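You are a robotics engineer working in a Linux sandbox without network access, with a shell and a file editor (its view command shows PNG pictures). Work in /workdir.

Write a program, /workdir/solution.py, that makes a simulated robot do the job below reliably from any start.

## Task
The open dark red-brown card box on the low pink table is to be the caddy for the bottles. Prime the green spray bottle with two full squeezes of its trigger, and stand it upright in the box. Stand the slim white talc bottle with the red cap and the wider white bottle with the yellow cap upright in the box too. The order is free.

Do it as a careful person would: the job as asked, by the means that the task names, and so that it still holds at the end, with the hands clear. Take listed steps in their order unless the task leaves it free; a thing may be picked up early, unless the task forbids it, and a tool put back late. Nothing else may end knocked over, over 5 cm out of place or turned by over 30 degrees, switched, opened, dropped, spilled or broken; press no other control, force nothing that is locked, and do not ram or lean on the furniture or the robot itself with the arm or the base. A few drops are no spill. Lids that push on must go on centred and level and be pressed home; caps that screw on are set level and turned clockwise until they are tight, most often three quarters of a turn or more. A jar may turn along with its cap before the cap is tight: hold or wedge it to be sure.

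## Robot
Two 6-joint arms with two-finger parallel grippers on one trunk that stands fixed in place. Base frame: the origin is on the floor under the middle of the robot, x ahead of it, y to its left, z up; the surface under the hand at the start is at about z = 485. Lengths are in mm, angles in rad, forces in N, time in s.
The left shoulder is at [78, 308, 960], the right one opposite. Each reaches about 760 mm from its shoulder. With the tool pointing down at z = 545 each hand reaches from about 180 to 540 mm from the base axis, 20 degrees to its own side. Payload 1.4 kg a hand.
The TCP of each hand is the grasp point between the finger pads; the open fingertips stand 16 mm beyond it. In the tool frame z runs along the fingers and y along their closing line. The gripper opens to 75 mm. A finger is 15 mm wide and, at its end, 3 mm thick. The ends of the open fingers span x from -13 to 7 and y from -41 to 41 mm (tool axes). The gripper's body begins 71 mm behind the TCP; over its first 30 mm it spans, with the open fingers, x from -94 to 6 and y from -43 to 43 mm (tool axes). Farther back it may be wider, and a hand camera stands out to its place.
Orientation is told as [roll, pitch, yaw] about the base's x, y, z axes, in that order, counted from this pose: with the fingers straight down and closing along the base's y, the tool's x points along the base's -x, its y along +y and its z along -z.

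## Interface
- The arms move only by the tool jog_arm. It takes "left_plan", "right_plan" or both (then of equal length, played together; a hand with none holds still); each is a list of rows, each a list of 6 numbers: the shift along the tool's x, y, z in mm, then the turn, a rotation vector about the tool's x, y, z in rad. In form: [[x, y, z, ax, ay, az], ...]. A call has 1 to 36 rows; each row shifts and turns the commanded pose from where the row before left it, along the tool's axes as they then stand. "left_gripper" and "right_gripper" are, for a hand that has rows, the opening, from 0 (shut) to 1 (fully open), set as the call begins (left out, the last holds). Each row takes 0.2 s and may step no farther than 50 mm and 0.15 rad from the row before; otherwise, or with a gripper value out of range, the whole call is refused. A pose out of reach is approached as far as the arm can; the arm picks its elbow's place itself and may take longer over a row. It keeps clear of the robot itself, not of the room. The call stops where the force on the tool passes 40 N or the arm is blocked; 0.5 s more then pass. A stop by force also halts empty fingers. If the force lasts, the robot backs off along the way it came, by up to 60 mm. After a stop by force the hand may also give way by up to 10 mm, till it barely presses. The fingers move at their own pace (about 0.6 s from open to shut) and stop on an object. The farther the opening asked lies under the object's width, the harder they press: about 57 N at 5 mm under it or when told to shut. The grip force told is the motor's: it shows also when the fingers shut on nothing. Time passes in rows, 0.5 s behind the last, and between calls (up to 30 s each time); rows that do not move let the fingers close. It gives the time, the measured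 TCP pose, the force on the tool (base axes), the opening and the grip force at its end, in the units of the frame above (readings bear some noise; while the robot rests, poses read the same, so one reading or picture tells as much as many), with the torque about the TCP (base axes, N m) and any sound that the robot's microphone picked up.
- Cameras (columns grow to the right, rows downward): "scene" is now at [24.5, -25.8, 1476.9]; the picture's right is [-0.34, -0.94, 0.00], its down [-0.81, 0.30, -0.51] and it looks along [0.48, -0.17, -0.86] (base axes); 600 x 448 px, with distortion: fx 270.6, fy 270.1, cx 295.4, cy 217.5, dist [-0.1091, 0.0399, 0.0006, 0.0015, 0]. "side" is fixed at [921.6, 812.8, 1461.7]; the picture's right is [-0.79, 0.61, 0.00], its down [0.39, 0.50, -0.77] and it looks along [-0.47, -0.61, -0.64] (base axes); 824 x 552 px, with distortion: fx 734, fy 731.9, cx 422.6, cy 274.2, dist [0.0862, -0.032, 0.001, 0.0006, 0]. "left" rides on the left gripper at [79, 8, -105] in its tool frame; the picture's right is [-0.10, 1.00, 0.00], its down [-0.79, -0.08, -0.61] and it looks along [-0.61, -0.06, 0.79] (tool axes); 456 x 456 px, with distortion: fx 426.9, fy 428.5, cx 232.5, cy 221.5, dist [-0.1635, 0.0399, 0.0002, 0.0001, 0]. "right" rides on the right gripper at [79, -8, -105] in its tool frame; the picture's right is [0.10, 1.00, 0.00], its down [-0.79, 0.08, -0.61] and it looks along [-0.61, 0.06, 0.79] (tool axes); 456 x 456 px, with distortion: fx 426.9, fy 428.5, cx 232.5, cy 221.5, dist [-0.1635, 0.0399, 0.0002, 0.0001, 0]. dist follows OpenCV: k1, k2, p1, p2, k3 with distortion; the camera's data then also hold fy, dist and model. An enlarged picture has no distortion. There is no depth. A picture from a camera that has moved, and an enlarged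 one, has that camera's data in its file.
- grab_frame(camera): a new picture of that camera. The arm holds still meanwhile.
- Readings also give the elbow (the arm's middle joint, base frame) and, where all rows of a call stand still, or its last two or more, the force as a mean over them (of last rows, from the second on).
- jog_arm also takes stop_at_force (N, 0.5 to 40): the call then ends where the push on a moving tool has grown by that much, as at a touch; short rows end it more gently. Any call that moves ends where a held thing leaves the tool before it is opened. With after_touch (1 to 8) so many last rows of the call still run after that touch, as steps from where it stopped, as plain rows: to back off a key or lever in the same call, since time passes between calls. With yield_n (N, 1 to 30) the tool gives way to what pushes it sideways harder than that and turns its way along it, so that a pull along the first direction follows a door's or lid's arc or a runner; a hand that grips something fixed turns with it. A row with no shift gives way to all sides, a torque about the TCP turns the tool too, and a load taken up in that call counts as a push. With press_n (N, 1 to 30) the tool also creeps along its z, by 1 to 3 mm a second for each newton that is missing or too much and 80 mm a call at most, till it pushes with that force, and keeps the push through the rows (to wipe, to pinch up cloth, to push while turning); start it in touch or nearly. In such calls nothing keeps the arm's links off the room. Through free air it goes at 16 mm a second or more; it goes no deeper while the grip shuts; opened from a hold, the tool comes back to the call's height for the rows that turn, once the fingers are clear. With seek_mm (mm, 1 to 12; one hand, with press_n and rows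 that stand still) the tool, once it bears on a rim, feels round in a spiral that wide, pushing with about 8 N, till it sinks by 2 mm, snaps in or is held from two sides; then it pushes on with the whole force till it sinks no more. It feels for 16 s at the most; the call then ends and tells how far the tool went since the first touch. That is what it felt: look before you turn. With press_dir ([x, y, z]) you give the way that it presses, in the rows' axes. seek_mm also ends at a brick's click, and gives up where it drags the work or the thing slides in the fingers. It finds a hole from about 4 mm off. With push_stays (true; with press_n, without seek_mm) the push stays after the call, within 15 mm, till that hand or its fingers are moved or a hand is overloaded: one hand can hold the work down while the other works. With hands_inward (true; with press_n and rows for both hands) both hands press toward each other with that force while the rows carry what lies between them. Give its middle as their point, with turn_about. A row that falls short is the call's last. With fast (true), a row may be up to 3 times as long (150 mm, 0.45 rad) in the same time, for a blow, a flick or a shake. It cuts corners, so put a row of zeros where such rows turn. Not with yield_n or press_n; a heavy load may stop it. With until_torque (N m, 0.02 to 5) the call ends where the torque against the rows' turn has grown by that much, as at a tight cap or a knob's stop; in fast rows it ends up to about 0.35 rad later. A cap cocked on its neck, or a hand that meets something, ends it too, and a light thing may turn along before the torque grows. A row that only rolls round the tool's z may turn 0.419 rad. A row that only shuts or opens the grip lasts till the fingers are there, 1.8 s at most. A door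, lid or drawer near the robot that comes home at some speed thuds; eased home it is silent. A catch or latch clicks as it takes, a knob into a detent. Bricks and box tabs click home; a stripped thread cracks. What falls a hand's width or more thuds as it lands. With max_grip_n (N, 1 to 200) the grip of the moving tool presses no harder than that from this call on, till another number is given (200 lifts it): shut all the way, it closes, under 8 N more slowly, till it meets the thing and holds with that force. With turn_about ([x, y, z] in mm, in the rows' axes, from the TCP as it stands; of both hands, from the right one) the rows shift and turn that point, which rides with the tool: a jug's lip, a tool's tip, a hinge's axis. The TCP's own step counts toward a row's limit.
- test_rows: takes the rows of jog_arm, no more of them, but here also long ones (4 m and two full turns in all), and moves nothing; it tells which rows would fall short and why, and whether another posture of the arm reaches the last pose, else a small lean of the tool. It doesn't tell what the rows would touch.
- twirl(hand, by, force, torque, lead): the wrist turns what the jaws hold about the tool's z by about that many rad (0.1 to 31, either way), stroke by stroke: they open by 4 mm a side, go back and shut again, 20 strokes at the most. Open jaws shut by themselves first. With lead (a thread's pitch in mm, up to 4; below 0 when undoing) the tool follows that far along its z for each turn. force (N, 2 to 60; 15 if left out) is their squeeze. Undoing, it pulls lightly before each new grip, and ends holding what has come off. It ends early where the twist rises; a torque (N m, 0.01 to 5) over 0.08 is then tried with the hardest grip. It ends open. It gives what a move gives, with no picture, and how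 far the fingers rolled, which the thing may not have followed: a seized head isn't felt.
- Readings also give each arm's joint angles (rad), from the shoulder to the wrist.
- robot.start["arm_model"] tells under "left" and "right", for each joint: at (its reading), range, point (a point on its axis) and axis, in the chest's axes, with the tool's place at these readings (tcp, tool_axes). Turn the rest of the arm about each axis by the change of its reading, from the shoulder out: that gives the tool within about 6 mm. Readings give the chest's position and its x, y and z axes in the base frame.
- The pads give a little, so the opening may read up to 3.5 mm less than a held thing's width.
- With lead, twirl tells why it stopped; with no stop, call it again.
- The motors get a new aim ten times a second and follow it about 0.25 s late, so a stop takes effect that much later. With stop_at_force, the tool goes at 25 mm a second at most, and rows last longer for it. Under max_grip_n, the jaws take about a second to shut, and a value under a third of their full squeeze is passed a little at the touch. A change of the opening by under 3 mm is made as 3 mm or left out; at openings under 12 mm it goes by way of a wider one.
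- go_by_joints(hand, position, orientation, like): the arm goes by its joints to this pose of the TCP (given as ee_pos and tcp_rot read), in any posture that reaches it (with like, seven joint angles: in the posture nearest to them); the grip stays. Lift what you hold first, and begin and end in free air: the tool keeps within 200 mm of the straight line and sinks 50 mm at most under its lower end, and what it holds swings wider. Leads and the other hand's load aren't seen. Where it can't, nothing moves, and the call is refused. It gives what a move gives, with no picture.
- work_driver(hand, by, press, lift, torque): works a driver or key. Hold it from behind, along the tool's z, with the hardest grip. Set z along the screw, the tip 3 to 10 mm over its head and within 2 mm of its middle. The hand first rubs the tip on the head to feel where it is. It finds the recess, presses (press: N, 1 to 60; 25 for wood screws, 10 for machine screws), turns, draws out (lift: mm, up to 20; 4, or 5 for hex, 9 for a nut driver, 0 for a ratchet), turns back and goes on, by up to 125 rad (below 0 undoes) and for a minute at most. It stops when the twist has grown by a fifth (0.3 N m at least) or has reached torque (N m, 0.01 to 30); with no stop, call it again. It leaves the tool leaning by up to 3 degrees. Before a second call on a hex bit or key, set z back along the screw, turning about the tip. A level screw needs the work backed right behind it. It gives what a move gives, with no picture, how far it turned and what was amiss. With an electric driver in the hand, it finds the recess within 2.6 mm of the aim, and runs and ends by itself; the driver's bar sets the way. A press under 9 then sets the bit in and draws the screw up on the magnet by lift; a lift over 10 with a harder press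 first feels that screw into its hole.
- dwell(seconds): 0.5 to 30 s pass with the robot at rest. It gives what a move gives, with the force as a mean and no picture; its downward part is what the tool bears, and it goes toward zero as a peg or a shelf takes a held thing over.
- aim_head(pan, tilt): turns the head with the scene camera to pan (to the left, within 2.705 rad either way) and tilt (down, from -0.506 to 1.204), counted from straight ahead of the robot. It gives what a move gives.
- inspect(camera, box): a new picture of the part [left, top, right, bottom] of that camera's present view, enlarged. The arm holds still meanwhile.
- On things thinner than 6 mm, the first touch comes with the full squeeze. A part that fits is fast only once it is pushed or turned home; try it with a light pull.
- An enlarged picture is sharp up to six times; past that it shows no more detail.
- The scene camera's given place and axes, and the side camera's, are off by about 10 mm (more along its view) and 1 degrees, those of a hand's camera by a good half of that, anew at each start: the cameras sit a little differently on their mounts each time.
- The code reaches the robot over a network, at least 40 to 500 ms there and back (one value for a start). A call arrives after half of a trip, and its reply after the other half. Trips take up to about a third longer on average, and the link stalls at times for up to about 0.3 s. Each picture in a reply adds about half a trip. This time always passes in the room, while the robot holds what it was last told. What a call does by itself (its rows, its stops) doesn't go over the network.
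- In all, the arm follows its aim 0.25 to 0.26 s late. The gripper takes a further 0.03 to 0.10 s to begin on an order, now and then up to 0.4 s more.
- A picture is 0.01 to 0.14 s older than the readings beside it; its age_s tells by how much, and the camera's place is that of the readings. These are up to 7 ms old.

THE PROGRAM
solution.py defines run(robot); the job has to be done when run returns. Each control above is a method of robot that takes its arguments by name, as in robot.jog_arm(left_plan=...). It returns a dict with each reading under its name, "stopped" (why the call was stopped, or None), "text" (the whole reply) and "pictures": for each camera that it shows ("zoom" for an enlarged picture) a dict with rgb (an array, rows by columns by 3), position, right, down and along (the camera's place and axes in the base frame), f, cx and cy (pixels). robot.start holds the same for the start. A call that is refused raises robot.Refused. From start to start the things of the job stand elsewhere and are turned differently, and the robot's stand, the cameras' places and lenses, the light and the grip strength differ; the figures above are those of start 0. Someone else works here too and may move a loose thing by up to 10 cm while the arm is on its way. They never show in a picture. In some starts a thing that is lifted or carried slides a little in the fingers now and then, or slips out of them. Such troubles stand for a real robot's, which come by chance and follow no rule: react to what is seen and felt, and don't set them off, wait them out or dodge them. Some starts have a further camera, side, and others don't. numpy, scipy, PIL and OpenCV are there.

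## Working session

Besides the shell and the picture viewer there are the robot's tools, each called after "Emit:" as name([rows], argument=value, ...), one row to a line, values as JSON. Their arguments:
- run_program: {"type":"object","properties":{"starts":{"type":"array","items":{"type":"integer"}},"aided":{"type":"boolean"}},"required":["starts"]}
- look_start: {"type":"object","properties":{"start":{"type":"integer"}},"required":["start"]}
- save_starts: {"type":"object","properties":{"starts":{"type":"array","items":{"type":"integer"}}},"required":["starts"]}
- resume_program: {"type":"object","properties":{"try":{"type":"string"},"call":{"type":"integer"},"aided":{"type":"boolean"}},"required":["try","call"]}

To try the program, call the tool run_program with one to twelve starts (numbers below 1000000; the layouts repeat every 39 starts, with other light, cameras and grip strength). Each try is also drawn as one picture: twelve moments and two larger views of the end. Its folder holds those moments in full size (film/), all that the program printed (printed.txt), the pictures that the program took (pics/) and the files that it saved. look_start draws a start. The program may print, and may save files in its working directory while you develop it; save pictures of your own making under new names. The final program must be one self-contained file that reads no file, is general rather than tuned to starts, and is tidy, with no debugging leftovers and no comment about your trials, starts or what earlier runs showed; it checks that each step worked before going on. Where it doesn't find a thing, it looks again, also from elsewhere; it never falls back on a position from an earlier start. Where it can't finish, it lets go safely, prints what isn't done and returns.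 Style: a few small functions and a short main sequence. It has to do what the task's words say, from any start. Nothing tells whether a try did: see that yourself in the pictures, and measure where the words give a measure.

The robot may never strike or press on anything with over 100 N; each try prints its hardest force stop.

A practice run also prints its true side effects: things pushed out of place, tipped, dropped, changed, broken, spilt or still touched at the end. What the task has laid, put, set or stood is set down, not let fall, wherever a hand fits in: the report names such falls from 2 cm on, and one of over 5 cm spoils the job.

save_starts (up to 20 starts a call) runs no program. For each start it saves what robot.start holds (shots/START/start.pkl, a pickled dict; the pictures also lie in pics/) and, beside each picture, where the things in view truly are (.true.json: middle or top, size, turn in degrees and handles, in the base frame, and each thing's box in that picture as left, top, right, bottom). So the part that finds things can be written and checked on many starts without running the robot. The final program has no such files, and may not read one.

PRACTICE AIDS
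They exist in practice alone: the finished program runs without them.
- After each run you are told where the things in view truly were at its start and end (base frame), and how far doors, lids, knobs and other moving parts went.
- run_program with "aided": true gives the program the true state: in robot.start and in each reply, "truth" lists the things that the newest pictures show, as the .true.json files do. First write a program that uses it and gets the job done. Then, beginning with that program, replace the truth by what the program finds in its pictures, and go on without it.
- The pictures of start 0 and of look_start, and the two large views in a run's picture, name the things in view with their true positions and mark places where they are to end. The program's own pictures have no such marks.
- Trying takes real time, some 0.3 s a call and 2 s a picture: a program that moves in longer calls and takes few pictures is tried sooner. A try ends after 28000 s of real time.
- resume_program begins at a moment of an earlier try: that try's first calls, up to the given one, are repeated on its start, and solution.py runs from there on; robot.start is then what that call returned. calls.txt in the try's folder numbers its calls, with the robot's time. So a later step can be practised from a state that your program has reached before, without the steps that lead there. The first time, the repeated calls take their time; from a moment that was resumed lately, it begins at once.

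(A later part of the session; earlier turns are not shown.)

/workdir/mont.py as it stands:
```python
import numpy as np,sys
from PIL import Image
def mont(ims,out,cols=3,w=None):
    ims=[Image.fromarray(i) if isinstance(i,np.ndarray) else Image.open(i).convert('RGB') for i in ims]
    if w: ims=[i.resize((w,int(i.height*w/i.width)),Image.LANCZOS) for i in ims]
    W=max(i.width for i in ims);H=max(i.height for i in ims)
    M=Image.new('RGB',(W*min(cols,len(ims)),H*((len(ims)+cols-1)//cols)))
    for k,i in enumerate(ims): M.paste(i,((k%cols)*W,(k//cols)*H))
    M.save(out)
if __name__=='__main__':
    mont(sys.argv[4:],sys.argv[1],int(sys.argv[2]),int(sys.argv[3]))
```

```bash
cd /workdir/runs/008_start0 && ls | tr '\n' ' ' | head -c 600; echo; cat log.txt | cut -c1-210; cd /workdir; cat > vv.py <<'E'
import sys,glob
from mont import mont
d=glob.glob('runs/%s*'%sys.argv[1])[0] if '_' not in sys.argv[1] else 'runs/'+sys.argv[1]
idx=eval(sys.argv[2]);w=int(sys.argv[3]) if len(sys.argv)>3 else 300
mont(['%s/v%02d.jpg'%(d,i) for i in idx if glob.glob('%s/v%02d.jpg'%(d,i))],'pics/z.png',max(1,1800//w),w)
E
```

```text
calls.txt film film.png log.txt n01.pkl n04.pkl n05.pkl n06.pkl n07.pkl n08.pkl n09.pkl n10.pkl n100.pkl n20.pkl n21.pkl n22.pkl n23.pkl n24.pkl n25.pkl n26.pkl n27.pkl n37.pkl n38.pkl n39.pkl n40.pkl n41.pkl n42.pkl n43.pkl n44.pkl n52.pkl n53.pkl n54.pkl n55.pkl n56.pkl n57.pkl n58.pkl n59.pkl n66.pkl n67.pkl n68.pkl n69.pkl n70.pkl n71.pkl n72.pkl n73.pkl n76.pkl n77.pkl n78.pkl n79.pkl n80.pkl n81.pkl n82.pkl n83.pkl n93.pkl n94.pkl n95.pkl n96.pkl n97.pkl n98.pkl n99.pkl pics printed.txt s02.pkl s03.pkl s11.pkl s12.pkl s13.pkl s16.pkl s28.pkl s29.pkl s30.pkl s33.pkl s45.pkl s46.pkl s47.pk
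   7    10 note 1 |box [ 484. -235.] err [  1.4 -14.2] yaw 0 |posy [ 280. -333.] err [ -0.6 -13.4] |wide [ 344. -126.] err [  4.8 -11.3] |talc [264. -70.] err [ 0.3 -9.8] |spray [419.  70.] err [ 3.8 -5.7] yaw 
  12    21  sight 2 l box q 0.83 m 4.8 [  6.2  16.1 -21. ] [ 1.7  2.1 -3.1] mount [ 0.9 -1.1 -2.3] E [-0.4 -0.8 -0.7 -1.1  1.2 -1.1] [-19.8  -1.7   2.8] err [  3.8 -14.4] yaw -2
  19    37  sight 3 r box q 0.88 m 3.4 [ -6.3   4.8 -11.9] [-1.4  2.2  2.6] mount [ 7.3  3.2 -3.8] E [-0.3 -0.8 -0.5 -0.8  0.7  1.6] [-9.1 -9.4  4.2] err [  5.3 -13. ] yaw -1
  24    46 note 4 MISSING ['flask']
  29    57 note 5 MISSING ['flask']
  33    65 note 6 MISSING ['flask']
  37    72 note 7 MISSING ['flask']
  41    80 note 8 MISSING ['flask']
  46    88 note 9 MISSING ['flask']
  52    99 TEXT ["right hand out of reach, approached as far as the arm can: row 1 (row 1: the arm would meet the robot's body; short by 7.0 mm and 0.035 rad)"]
  53   100 TEXT ["right hand out of reach, approached as far as the arm can: row 1 (row 1: the arm would meet the robot's body; short by 3.0 mm and 0.017 rad)"]
  54   101 TEXT ["right hand out of reach, approached as far as the arm can: row 1 (row 1: the arm would meet the robot's body; short by 4.0 mm and 0.017 rad)"]
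  55   102 TEXT ["right hand out of reach, approached as far as the arm can: row 1 (row 1: the arm would meet the robot's body; short by 3.0 mm and 0.017 rad)"]
  56   103 TEXT ["right hand out of reach, approached as far as the arm can: row 1 (row 1: the arm would meet the robot's body; short by 3.0 mm and 0.017 rad)"]
  57   103 note 10 MISSING ['flask']
  59   107 CLOSE IN wide r t-0 h-22 z79
  61   112  sight 11 r wide q 1.00 m 0.7 [-5.1  3.4 -0.2] [-0.  -0.1 -0.2] mount [ 7.3  3.1 -4.3] E [-0.4 -0.8 -0.4 -0.9  0.7  1.4] [ -6.2 -10.6   4.6] err [ 2.6 -9.7]
  64   116  sight 12 r wide q 0.98 m 1.4 [5.1 2.6 2.5] [ 0.1 -0.1 -0.3] mount [ 7.3  3.2 -4. ] E [-0.3 -0.7 -0.4 -0.9  0.7  1.1] [ -8.1 -11.8   3.1] err [ 4.8 -8.5]
  69   123  sight 13 r wide q 0.88 m 1.1 [0.2 1.2 2.5] [ 0.  -0.2 -0.1] mount [ 7.2  3.3 -3.5] E [-0.3 -0.5 -0.5 -0.7  0.8  1. ] [ -7.9 -12.1   1.7] err [ 4.5 -8. ]
  73   128  at [ 1.1 -0.4  1.3]
  76   131  grip 43.7 57.2 trig -0.0
  80   137  sight 16 r box q 0.54 m 5.3 [-3.1 -0.9 -6.9] [ 0.1  1.3 -0.5] mount [ 7.2  3.3 -3.6] E [-0.2 -0.8 -1.4 -0.7  0.2  0.9] [-14.  -13.9   1.9] err [  7.8 -14.2] yaw -1
  98   156  lower r t-0 h-0 z83 70.0/0 58.0/-0 45.4/3 34.3/3 21.2/2 18.5/3 15.1/-2 9.8/4 5.9/3 5.2/-0 4.7/5 xy [1.3 0.7] gap 43.7
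 108   172 note 20 |box [ 484. -235.] err [  1.3 -14.2] yaw 0 |posy [ 281. -334.] err [ -0.3 -13.6] |talc [264. -70.] err [ 0.4 -9.7] |spray [419.  70.] err [ 4.1 -5.5] yaw 1 |wide [ 456. -197.] err [  6.8 -14.
 110   176 note 21 MISSING ['flask']
 115   187 note 22 MISSING ['flask']
 119   195 note 23 MISSING ['flask']
 122   201 note 24 MISSING ['flask']
 126   209 note 25 MISSING ['flask']
 131   218 note 26 MISSING ['flask']
 136   227 TEXT ["right hand out of reach, approached as far as the arm can: row 11 (row 11: the arm would meet the robot's body; short by 11.0 mm and 0.052 rad)"]
 137   228 TEXT ["right hand out of reach, approached as far as the arm can: row 2 (row 2: the arm would meet the robot's body; short by 8.0 mm and 0.035 rad)"]
 138   229 TEXT ["right hand out of reach, approached as far as the arm can: row 1 (row 1: the arm would meet the robot's body; short by 3.0 mm and 0.017 rad)"]
 139   230 TEXT ["right hand out of reach, approached as far as the arm can: row 1 (row 1: the arm would meet the robot's body; short by 3.0 mm and 0.017 rad)"]
 140   231 TEXT ["right hand out of reach, approached as far as the arm can: row 1 (row 1: the arm would meet the robot's body; short by 4.0 mm and 0.017 rad)"]
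 141   232 TEXT ["right hand out of reach, approached as far as the arm can: row 1 (row 1: the arm would meet the robot's body; short by 13.0 mm and 0.052 rad)"]
 142   233 TEXT ["right hand out of reach, approached as far as the arm can: row 1 (row 1: the arm would meet the robot's body; short by 3.0 mm and 0.017 rad)"]
 143   234 TEXT ["right hand out of reach, approached as far as the arm can: row 1 (row 1: the arm would meet the robot's body; short by 3.0 mm and 0.017 rad)"]
 144   235 TEXT ["right hand out of reach, approached as far as the arm can: row 1 (row 1: the arm would meet the robot's body; short by 3.0 mm and 0.017 rad)"]
 145   236 TEXT ["right hand out of reach, approached as far as the arm can: row 1 (row 1: the arm would meet the robot's body; short by 3.0 mm and 0.017 rad)"]
 146   236 note 27 MISSING ['flask']
 148   241 CLOSE IN talc r t15 h22 z85
 150   246  sight 28 r talc q 1.00 m 1.5 [-1.2  0.3  4.2] [-0.3  0.4 -0.1] mount [ 7.4  3.2 -4.1] E [-0.2 -0.7 -1.1 -1.6  0.1  0.8] [-14.9 -14.6   1.4] err [ 0.  -8.8]
 153   250  sight 29 r talc q 0.70 m 0.8 [3.1 5.3 1.3] [ 0.4 -0.3 -0.1] mount [ 7.4  3.2 -4.2] E [-0.2 -0.7 -0.9 -1.3 -0.   0.8] [-14.5 -15.1   0.8] err [ 1.1 -6.6]
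 157   256  sight 30 r talc q 0.38 m 0.2 [-1.1  1.9  0.3] [ 0.2  0.  -0.1] mount [ 7.4  3.2 -4.2] E [-0.2 -0.7 -0.9 -1.2 -0.1  0.6] [-14.1 -15.1   0.8] err [ 0.2 -5.7]
 159   259  at [-0.8  0.8  0.6]
 162   262  grip 28.8 57.4 trig -0.0
 165   269  sight 33 r box q 0.57 m 2.6 [ 6.7 -6.9 -1. ] [-0.2  0.  -0.9] mount [ 7.4  3.2 -4.2] E [-0.1 -0.8 -1.  -1.1  0.1  0.6] [-16.2 -14.5   0.9] err [  6.2 -17.8] yaw -1
 185   294  lower r t15 h-56 z89 68.4/3 55.8/2 44.0/2 32.1/-0 20.8/2 16.6/2 13.1/3 7.8/5 4.0/2 1.7/6 1.6/6 xy [ 1.7 -0. ] gap 28.8
 195   311 note 37 |box [ 484. -235.] err [  1.4 -14.1] yaw 0 |posy [ 281. -334.] err [ -0.2 -13.7] |spray [419.  70.] err [ 3.8 -5.5] yaw 1 |wide [ 456. -197.] err [  6.8 -14.3] |talc [ 455. -292.] err [  4.9 
 198   316 note 38 MISSING ['flask']
 203   326 note 39 MISSING ['flask']
 207   335 note 40 MISSING ['flask']
 210   341 note 41 MISSING ['flask']
 213   348 note 42 MISSING ['flask']
 218   356 note 43 MISSING ['flask']
 223   366 TEXT ["right hand out of reach, approached as far as the arm can: row 14 (row 14: the arm would meet the robot's body; short by 6.0 mm and 0.035 rad)"]
 224   367 TEXT ["right hand out of reach, approached as far as the arm can: row 1 (row 1: the arm would meet the robot's body; short by 4.0 mm and 0.017 rad)"]
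 225   368 TEXT ["right hand out of reach, approached as far as the arm can: row 1 (row 1: the arm would meet the robot's body; short by 4.0 mm and 0.017 rad)"]
 226   369 TEXT ["right hand out of reach, approached as far as the arm can: row 1 (row 1: the arm would meet the robot's body; short by 4.0 mm and 0.017 rad)"]
 227   370 TEXT ["right hand out of reach, approached as far as the arm can: row 1 (row 1: the arm would meet the robot's body; short by 4.0 mm and 0.017 rad)"]
 228   371 TEXT ["right hand out of reach, approached as far as the arm can: row 1 (row 1: the arm would meet the robot's body; short by 10.0 mm and 0.052 rad)"]
 229   372 TEXT ["right hand out of reach, approached as far as the arm can: row 2 (row 2: the arm would meet the robot's body; short by 8.0 mm and 0.017 rad)"]
 230   374 TEXT ["right hand out of reach, approached as far as the arm can: row 2 (row 2: the arm would meet the robot's body; short by 7.0 mm and 0.017 rad)"]
 231   375 TEXT ["right hand out of reach, approached as far as the arm can: row 1 (row 1: the arm would meet the robot's body; short by 3.0 mm and 0.017 rad)"]
 232   376 TEXT ["right hand out of reach, approached as far as the arm can: row 1 (row 1: the arm would meet the robot's body; short by 3.0 mm and 0.017 rad)"]
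 233   376 note 44 MISSING ['flask']
 234   380 CLOSE IN spray r t78 h40 z158
 236   385  sight 45 r spray q 0.40 m 3.7 [-6.2 -1.9  4.1] [ 0.1  0.  -3.1] mount [ 7.4  3.2 -4.3] E [-0.2 -0.5 -0.5 -1.8  0.1 -0.1] [-14.2 -11.8   1.6] err [ 0.3 -6.1] yaw -2
 242   396  sight 46 r spray q 0.27 m 0.7 [ 4.3 -1.   0.3] [-0.  -0.5  0.9] mount [ 7.4  3.2 -4.3] E [-0.1 -0.4 -0.4 -1.9  0.1  0.4] [-14.5 -12.    1.9] err [ 2.4 -6.8] yaw -1
 248   404  sight 47 r spray q 0.17 m 1.8 [-2.3  3.2 -0.4] [0.2 0.2 2.7] mount [ 7.4  3.1 -4.3] E [-0.3 -0.4 -0.3 -1.9 -0.2  0.2] [-14.8 -11.4   2.8] err [ 1.6 -5.1] yaw 2
 252   409  at [2.  0.8 0.6]
 255   412  grip 44.9 57.0 trig 20.0
 258   417  grip 30.7 57.3 trig -0.0
 259   420 TROUBLE the trigger wasn't pressed home: the fingers stopped 31 mm apart
 267   437 note 52 |box [ 485. -235.] err [  1.5 -14.3] yaw 0 |posy [ 281. -334.] err [ -0.4 -13.6] |spray [393.  71.] err [ 3.1 -5.6] yaw 1 |wide [ 456. -197.] err [  6.8 -14.4] |talc [ 455. -292.] err [  4.9 
 270   442 note 53 MISSING ['flask']
 275   453 note 54 MISSING ['flask']
 278   460 note 55 MISSING ['flask']
 282   467 note 56 MISSING ['flask']
 287   476 note 57 MISSING ['flask']
 292   485 note 58 MISSING ['flask']
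 299   495 note 59 MISSING ['flask']
 303   501 CLOSE IN spray r t78 h38 z158
 305   506  sight 60 r spray q 0.42 m 2.7 [-2.5 -3.5  4.2] [-0.4 -0.3 -2. ] mount [ 7.4  3.1 -4.3] E [-0.3 -0.2  0.1 -2.6  0.3  0.1] [-12.8 -10.4   1.8] err [ 1.2 -6.2] yaw -1
 311   517  sight 61 r spray q 0.24 m 0.8 [ 1.9 -2.2 -0.9] [-0.  -0.2  1.6] mount [ 7.4  3.1 -4.3] E [-0.4 -0.3  0.2 -2.7  0.3  0.3] [-13.3  -9.2   2.4] err [ 2.3 -7.9] yaw 0
 317   525  sight 62 r spray q 0.18 m 1.8 [-1.8  4.1 -0.5] [0.2 0.1 2.6] mount [ 7.4  3.1 -4.3] E [-0.5 -0.2  0.3 -2.7 -0.   0.2] [-13.8  -9.2   3.6] err [ 1.8 -5.6] yaw 3
 320   530  at [0.7 0.1 0.4]
 323   532  grip 51.8 56.7 trig 20.0
 331   550 note 66 |box [ 485. -235.] err [  1.6 -14.2] yaw -0 |posy [ 281. -334.] err [ -0.5 -13.6] |spray [391.  70.] err [ 2.9 -6.3] yaw 1 |wide [ 456. -197.] err [  6.9 -14.4] |talc [ 455. -292.] err [  5. 
 333   555 note 67 MISSING ['flask']
 338   565 note 68 MISSING ['flask']
 341   572 note 69 MISSING ['flask']
 344   578 note 70 MISSING ['flask']
 348   586 note 71 MISSING ['flask']
 353   595 note 72 MISSING ['flask']
 360   605 note 73 MISSING ['flask']
 363   610 CLOSE IN spray r t15 h-46 z209
 365   616  sight 74 r spray q 0.42 m 1.4 [-1.8 -3.2  2.8] [-0.3 -0.1 -1.7] mount [ 7.4  3.1 -4.4] E [-0.5 -0.1  0.5 -3.2  0.2  0.2] [-12.3  -8.6   2.8] err [ 1.8 -7.2] yaw -1
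 367   619  sight 75 r spray q 0.05 m 15.6 [-26.4  -0.1  -3.7] [-0.4  1.2  0.3] mount [ 7.4  2.9 -4.7] E [-0.5 -0.1  0.5 -3.2  0.2  0.2] [-12.3  -8.6   2.8] err [ 1.8 -7.2] yaw -1
 367   619 TROUBLE the right hand doesn't see the spray bottle where it was
 370   626 note 76 |box [ 485. -235.] err [  1.6 -14.2] yaw 0 |posy [ 280. -334.] err [ -0.5 -13.9] |spray [391.  70.] err [ 3.2 -6.1] yaw 0 |wide [ 456. -197.] err [  6.8 -14.3] |talc [ 455. -292.] err [  4.9 
 372   630 note 77 MISSING ['flask']
 376   639 note 78 MISSING ['flask']
 379   647 note 79 MISSING ['flask']
 382   652 note 80 MISSING ['flask']
 386   660 note 81 MISSING ['flask']
 391   669 note 82 MISSING ['flask']
 398   679 note 83 MISSING ['flask']
 402   685 CLOSE IN spray r t15 h-46 z209
 404   690  sight 84 r spray q 0.42 m 0.5 [-1.9 -1.6  1.4] [-0.   0.  -1.2] mount [ 7.4  3.1 -4.4] E [-0.5 -0.   0.6 -3.4  0.2  0.1] [-11.5  -8.3   2.5] err [ 2.1 -6.8] yaw -1
 406   694  sight 85 r spray q 0.13 m 15.5 [-25.6  -5.4  -5. ] [-0.4  1.2 -0.1] mount [ 7.4  2.9 -4.7] E [-0.6 -0.2  0.4 -4.1 -0.4 -0. ] [-7.3 -7.2  4.1] err [-11.1  -8.4] yaw -1
 412   702  sight 86 r spray q 0.19 m 5.4 [14.1  5.2  3. ] [ 0.3 -0.7  0.7] mount [ 7.4  2.9 -4.7] E [-0.6 -0.   0.5 -3.8 -0.1  0.1] [-9.7 -8.1  3.6] err [-3.3 -6.2] yaw -0
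 414   705  at [-1.1 -0.8  0.6]
 417   708  grip 23.8 57.1 trig -0.0
 422   716  sight 89 r box q 0.40 m 2.7 [11.  -0.8 -2.6] [ 0.2 -0.4 -0.7] mount [ 7.4  2.9 -4.7] E [-0.7 -0.1  0.6 -3.2 -0.   0.3] [-12.   -6.4   5.3] err [  6.1 -15.8] yaw -1
 444   743  lower r t15 h-91 z213 67.8/-4 57.4/-4 44.3/-4 33.4/-2 19.3/-5 14.8/-3 12.2/-2 7.2/-4 4.4/-4 2.0/-4 -1.9/-3 -2.2/-0 -2.3/0 xy [0.6 0.4] gap 23.8
 454   761 note 93 |box [ 484. -236.] err [  1.2 -14.8] yaw -0 |posy [ 281. -333.] err [ -0.3 -13.4] |wide [ 456. -197.] err [  6.8 -14.4] |talc [ 455. -292.] err [  5.  -16.1] |spray [ 523. -266.] err [  6.7 -
 456   765 note 94 MISSING ['flask']
 461   776 note 95 MISSING ['flask']
 465   784 note 96 MISSING ['flask']
 469   791 note 97 MISSING ['flask']
 473   799 note 98 MISSING ['flask']
 478   808 note 99 MISSING ['flask']
 485   818 note 100 MISSING ['flask']
 488   823 END
```

View /workdir/runs/008_start0/film.png

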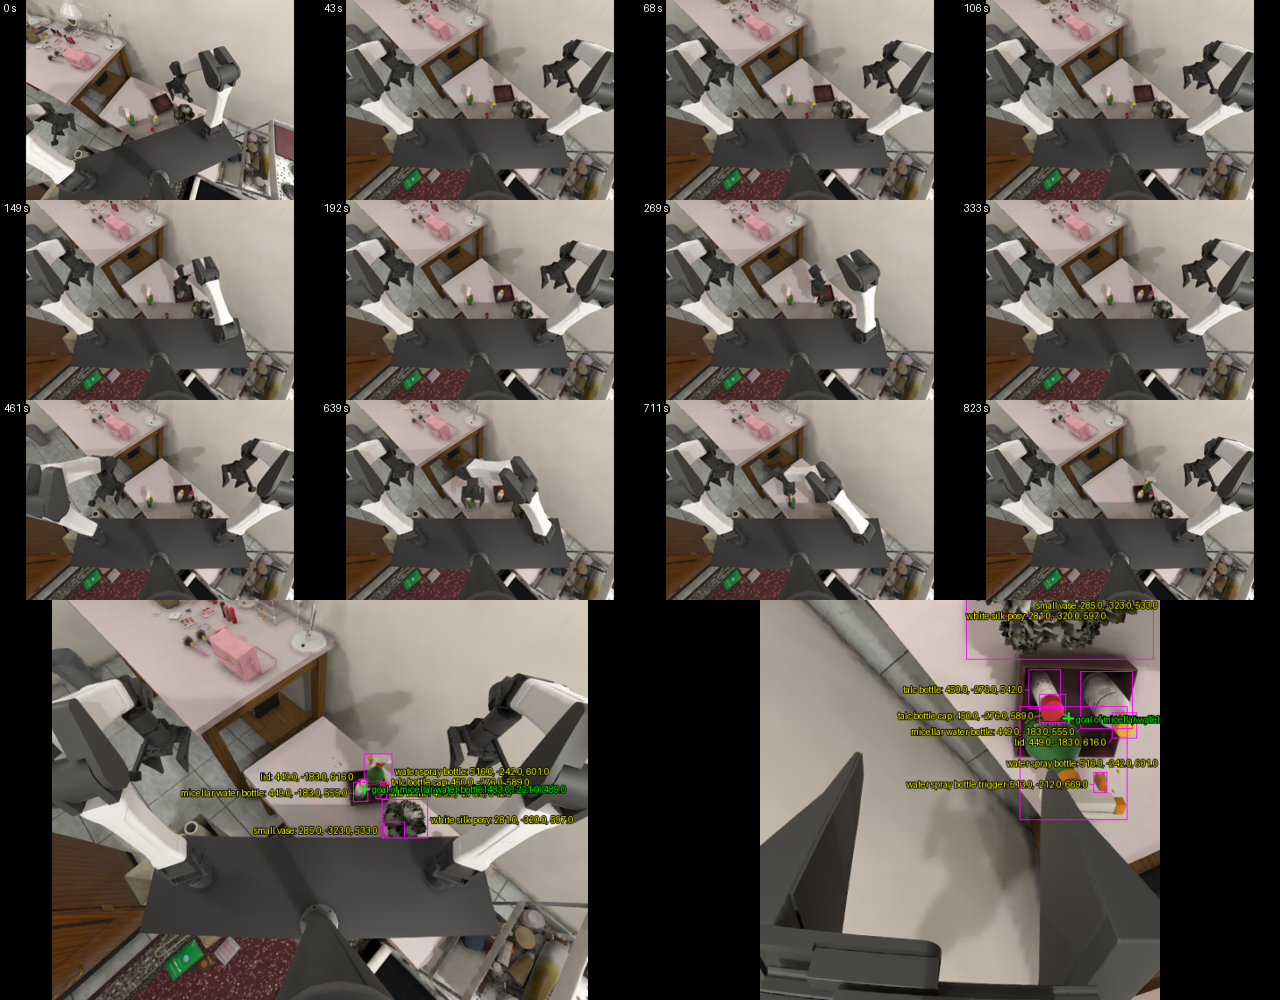

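```bash
cd /workdir && python vv.py 008_start0 "[4,10,45,46,47,48,49,50,51,62,63,64,75,85,86,87,88,89,90,91]" 360
```

```text
(no output)
```

View /workdir/pics/z.png

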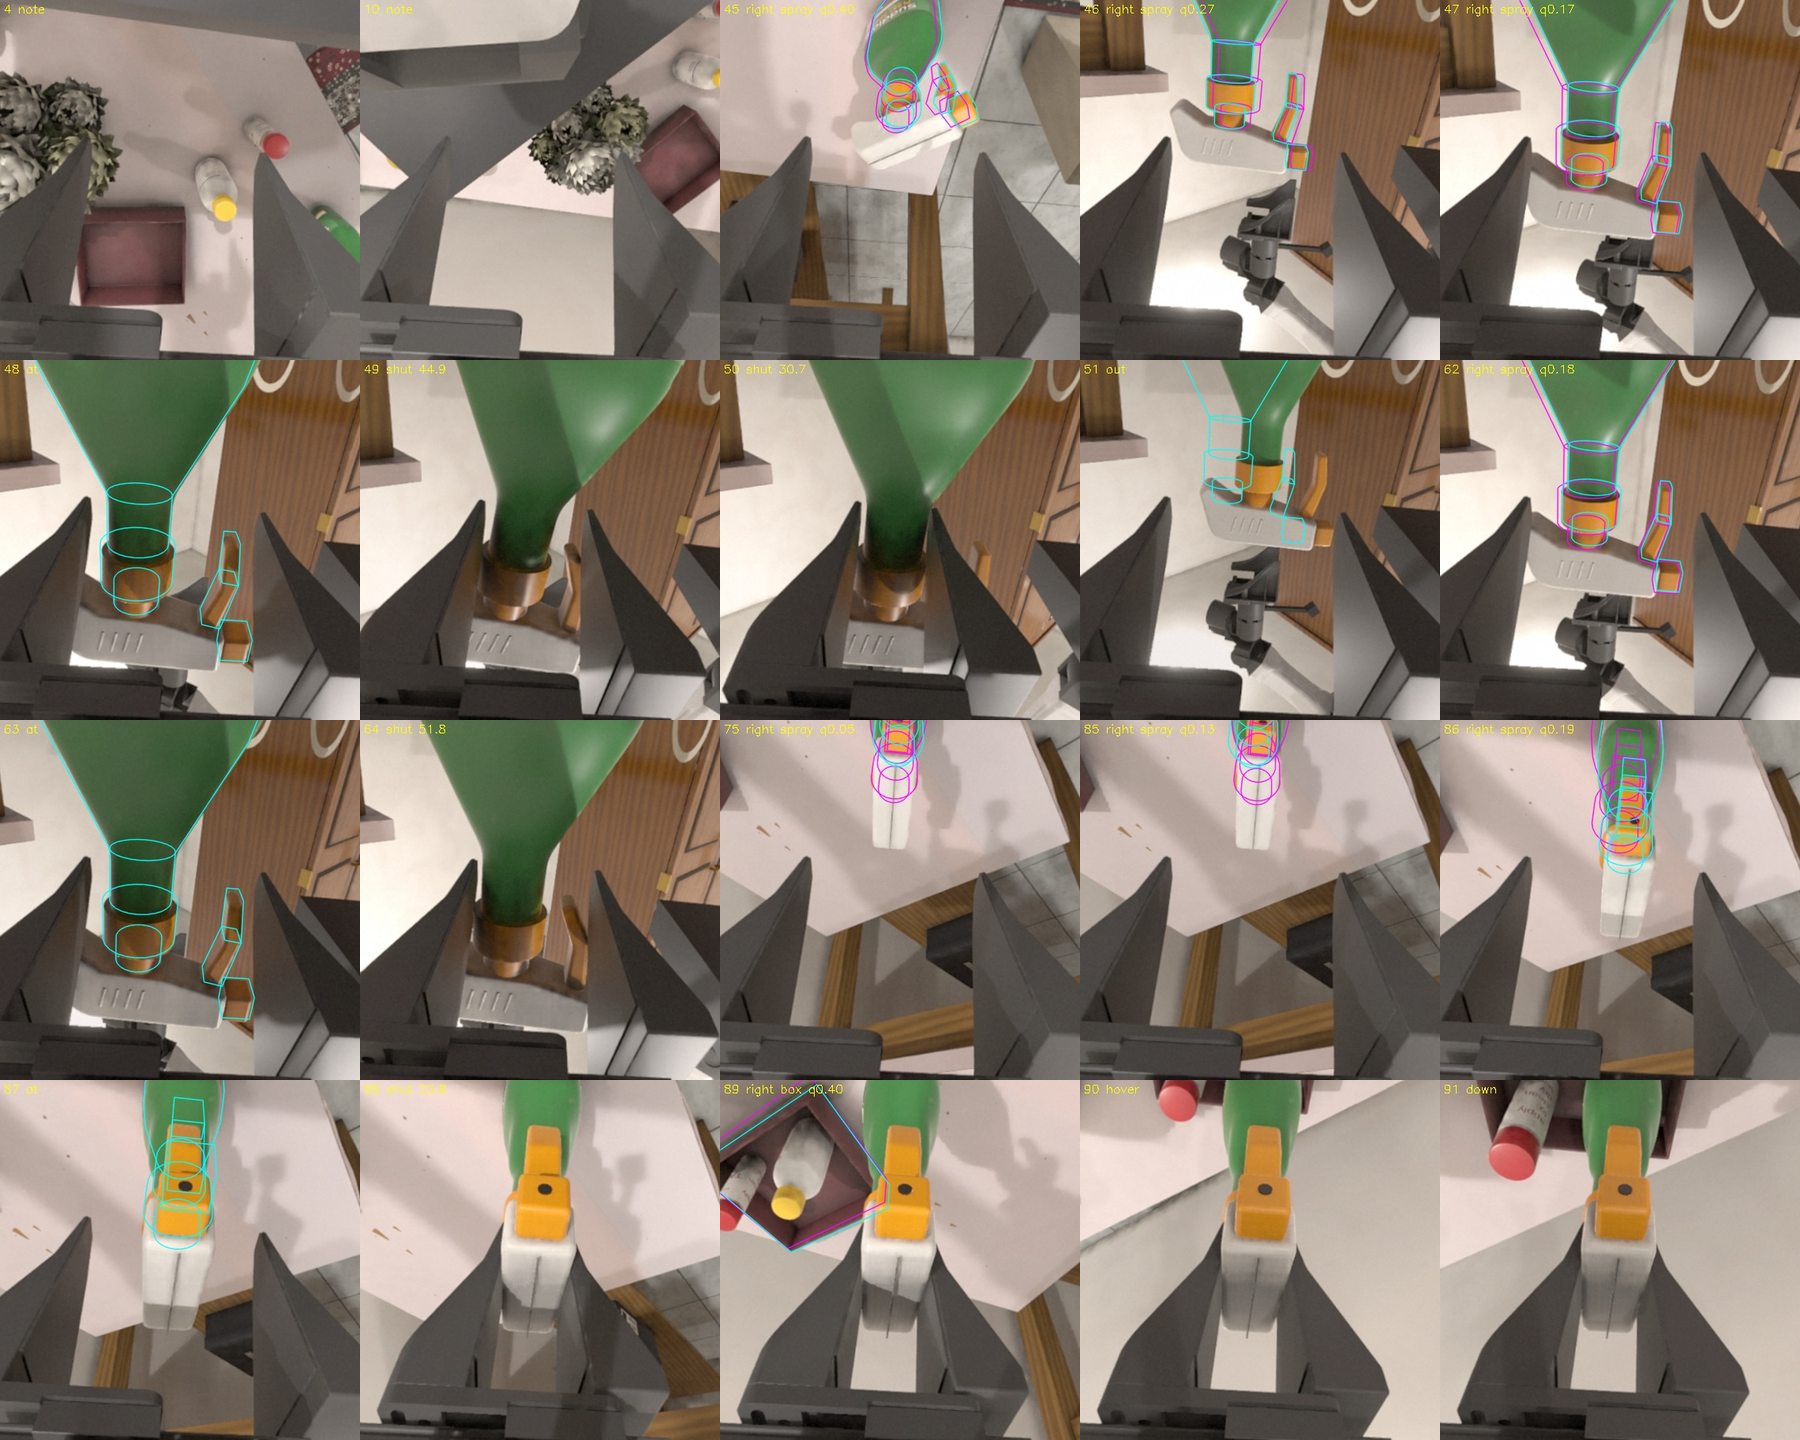

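```bash
cd /workdir && sed -n '250,256p' runs/008_start0/calls.txt | cut -c1-200; cat > solution.py <<'E'
import numpy as np,cv2
def run(robot):
    ims=[]
    def snap(tag,r):
        g=robot.grab_frame(camera='right');T={t['name']:t for t in g['truth']}
        s=T.get('water spray bottle',{})
        print(tag,'gap',r['right_finger_gap'],'F',r['right_gripper_force'],'trig',T.get('water spray bottle trigger',{}).get('now'),s.get('centre'),s.get('yaw'),r['right_ee_pos'],r['right_wrist_force'])
        ims.append(cv2.resize(g['pictures']['right']['rgb'],(300,300)))
    for gap in (66,62,59,56,53,50,47,44,56,66,75):
        snap(gap,robot.jog_arm(right_plan=[[0]*6]*4,right_gripper=gap/75))
    ims.append(ims[-1]*0)
    cv2.imwrite('m.jpg',np.vstack([np.hstack(ims[:6]),np.hstack(ims[6:12])])[...,::-1])
E
```

```text
250 407.3 s jog_arm
251 408.3 s jog_arm
252 409.2 s jog_arm
253 409.5 s grab_frame
254 412.1 s jog_arm
255 412.3 s grab_frame
256 414.9 s jog_arm
```

Emit:
resume_program(try="008_start0", call=252, aided=true)

```text
start 0: the program ran to its end; ended at 430 s after 22 calls; force stops 0; side effects: spray trigger was pressed out of turn; spray trigger is still touched; picture: runs/009_start0/film.png
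truly, at the start (base frame, mm): water spray bottle trigger middle [376.0, 79.0, 665.0], turned to -0.0 degrees (shut 0.0, open 20.0); water spray bottle middle [407.0, 76.0, 597.0], turned -5.0 degrees; gift case top [483.0, -221.0, 489.0], turned -174.0 degrees; talc bottle middle [264.0, -60.0, 538.0], turned 51.0 degrees; micellar water bottle middle [339.0, -115.0, 551.0], turned 30.0 degrees; white silk posy middle [281.0, -320.0, 597.0], turned 45.0 degrees; lid middle [339.0, -115.0, 612.0], turned 30.0 degrees; flask cap middle [93.0, -272.0, 703.0], turned 45.0 degrees; small vase middle [285.0, -323.0, 533.0], turned 45.0 degrees; talc bottle cap middle [264.0, -60.0, 585.0], turned 51.0 degrees; vacuum flask middle [93.0, -272.0, 596.0], turned 45.0 degrees; keepsake box middle [483.0, -221.0, 510.0], turned -174.0 degrees; bubble tissue box middle [126.0, -493.0, 533.0], turned 42.0 degrees
truly, at the end (base frame, mm): water spray bottle trigger middle [372.0, 82.0, 668.0], turned to -0.0 degrees (shut 0.0, open 20.0); water spray bottle middle [400.0, 79.0, 599.0], turned -5.0 degrees; gift case top [483.0, -221.0, 489.0], turned -174.0 degrees; talc bottle middle [450.0, -276.0, 542.0], turned -74.0 degrees; micellar water bottle middle [449.0, -183.0, 555.0], turned 34.0 degrees; lid middle [449.0, -183.0, 616.0], turned 34.0 degrees; keepsake box middle [483.0, -221.0, 510.0], turned -174.0 degrees; talc bottle cap middle [450.0, -276.0, 589.0], turned -74.0 degrees; white silk posy middle [281.0, -320.0, 597.0], turned 45.0 degrees; small vase middle [285.0, -323.0, 533.0], turned 45.0 degrees
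truly, parts that move: water spray bottle trigger turns from 0 (shut) to 20 (open) degrees: -0 at the start, -0 to 20 on the way, -0 at the end
66 gap 65.8 F 0.0 trig -0.0 [407.0, 76.0, 597.0] -2.0 [407.2, 72.6, 628.2] [-0.8, -0.3, 0.7]
62 gap 62.9 F 5.6 trig 0.0 [407.0, 76.0, 597.0] -2.0 [407.1, 72.6, 628.2] [1.5, -0.4, -0.9]
59 gap 51.1 F 9.4 trig 1.7 [404.0, 77.0, 599.0] -5.0 [410.2, 72.2, 628.2] [2.1, 1.4, -2.5]
56 gap 55.2 F 7.1 trig 8.5 [404.0, 77.0, 599.0] -5.0 [410.0, 72.0, 627.8] [1.5, 0.4, -0.9]
53 gap 52.6 F 8.0 trig 12.3 [403.0, 77.0, 599.0] -6.0 [411.2, 71.4, 627.4] [0.0, -0.1, -0.2]
50 gap 50.9 F 6.7 trig 13.9 [403.0, 78.0, 600.0] -6.0 [411.7, 71.6, 627.5] [0.9, 0.7, -0.5]
47 gap 46.3 F 13.8 trig 20.0 [402.0, 78.0, 599.0] -6.0 [412.6, 71.0, 626.7] [0.6, -0.8, 0.4]
44 gap 46.3 F 21.9 trig 20.0 [402.0, 78.0, 599.0] -6.0 [412.8, 70.9, 626.6] [-1.0, 0.4, -0.3]
56 gap 55.0 F 5.5 trig 7.8 [404.0, 78.0, 600.0] -6.0 [412.4, 71.0, 626.6] [-1.4, 0.1, 0.8]
66 gap 66.0 F 0.2 trig -0.0 [403.0, 78.0, 600.0] -6.0 [411.2, 71.4, 626.9] [-0.4, -0.2, -0.6]
75 gap 74.9 F 0.0 trig -0.0 [400.0, 79.0, 599.0] -5.0 [410.7, 71.4, 626.7] [-0.1, 0.1, 0.2]
```

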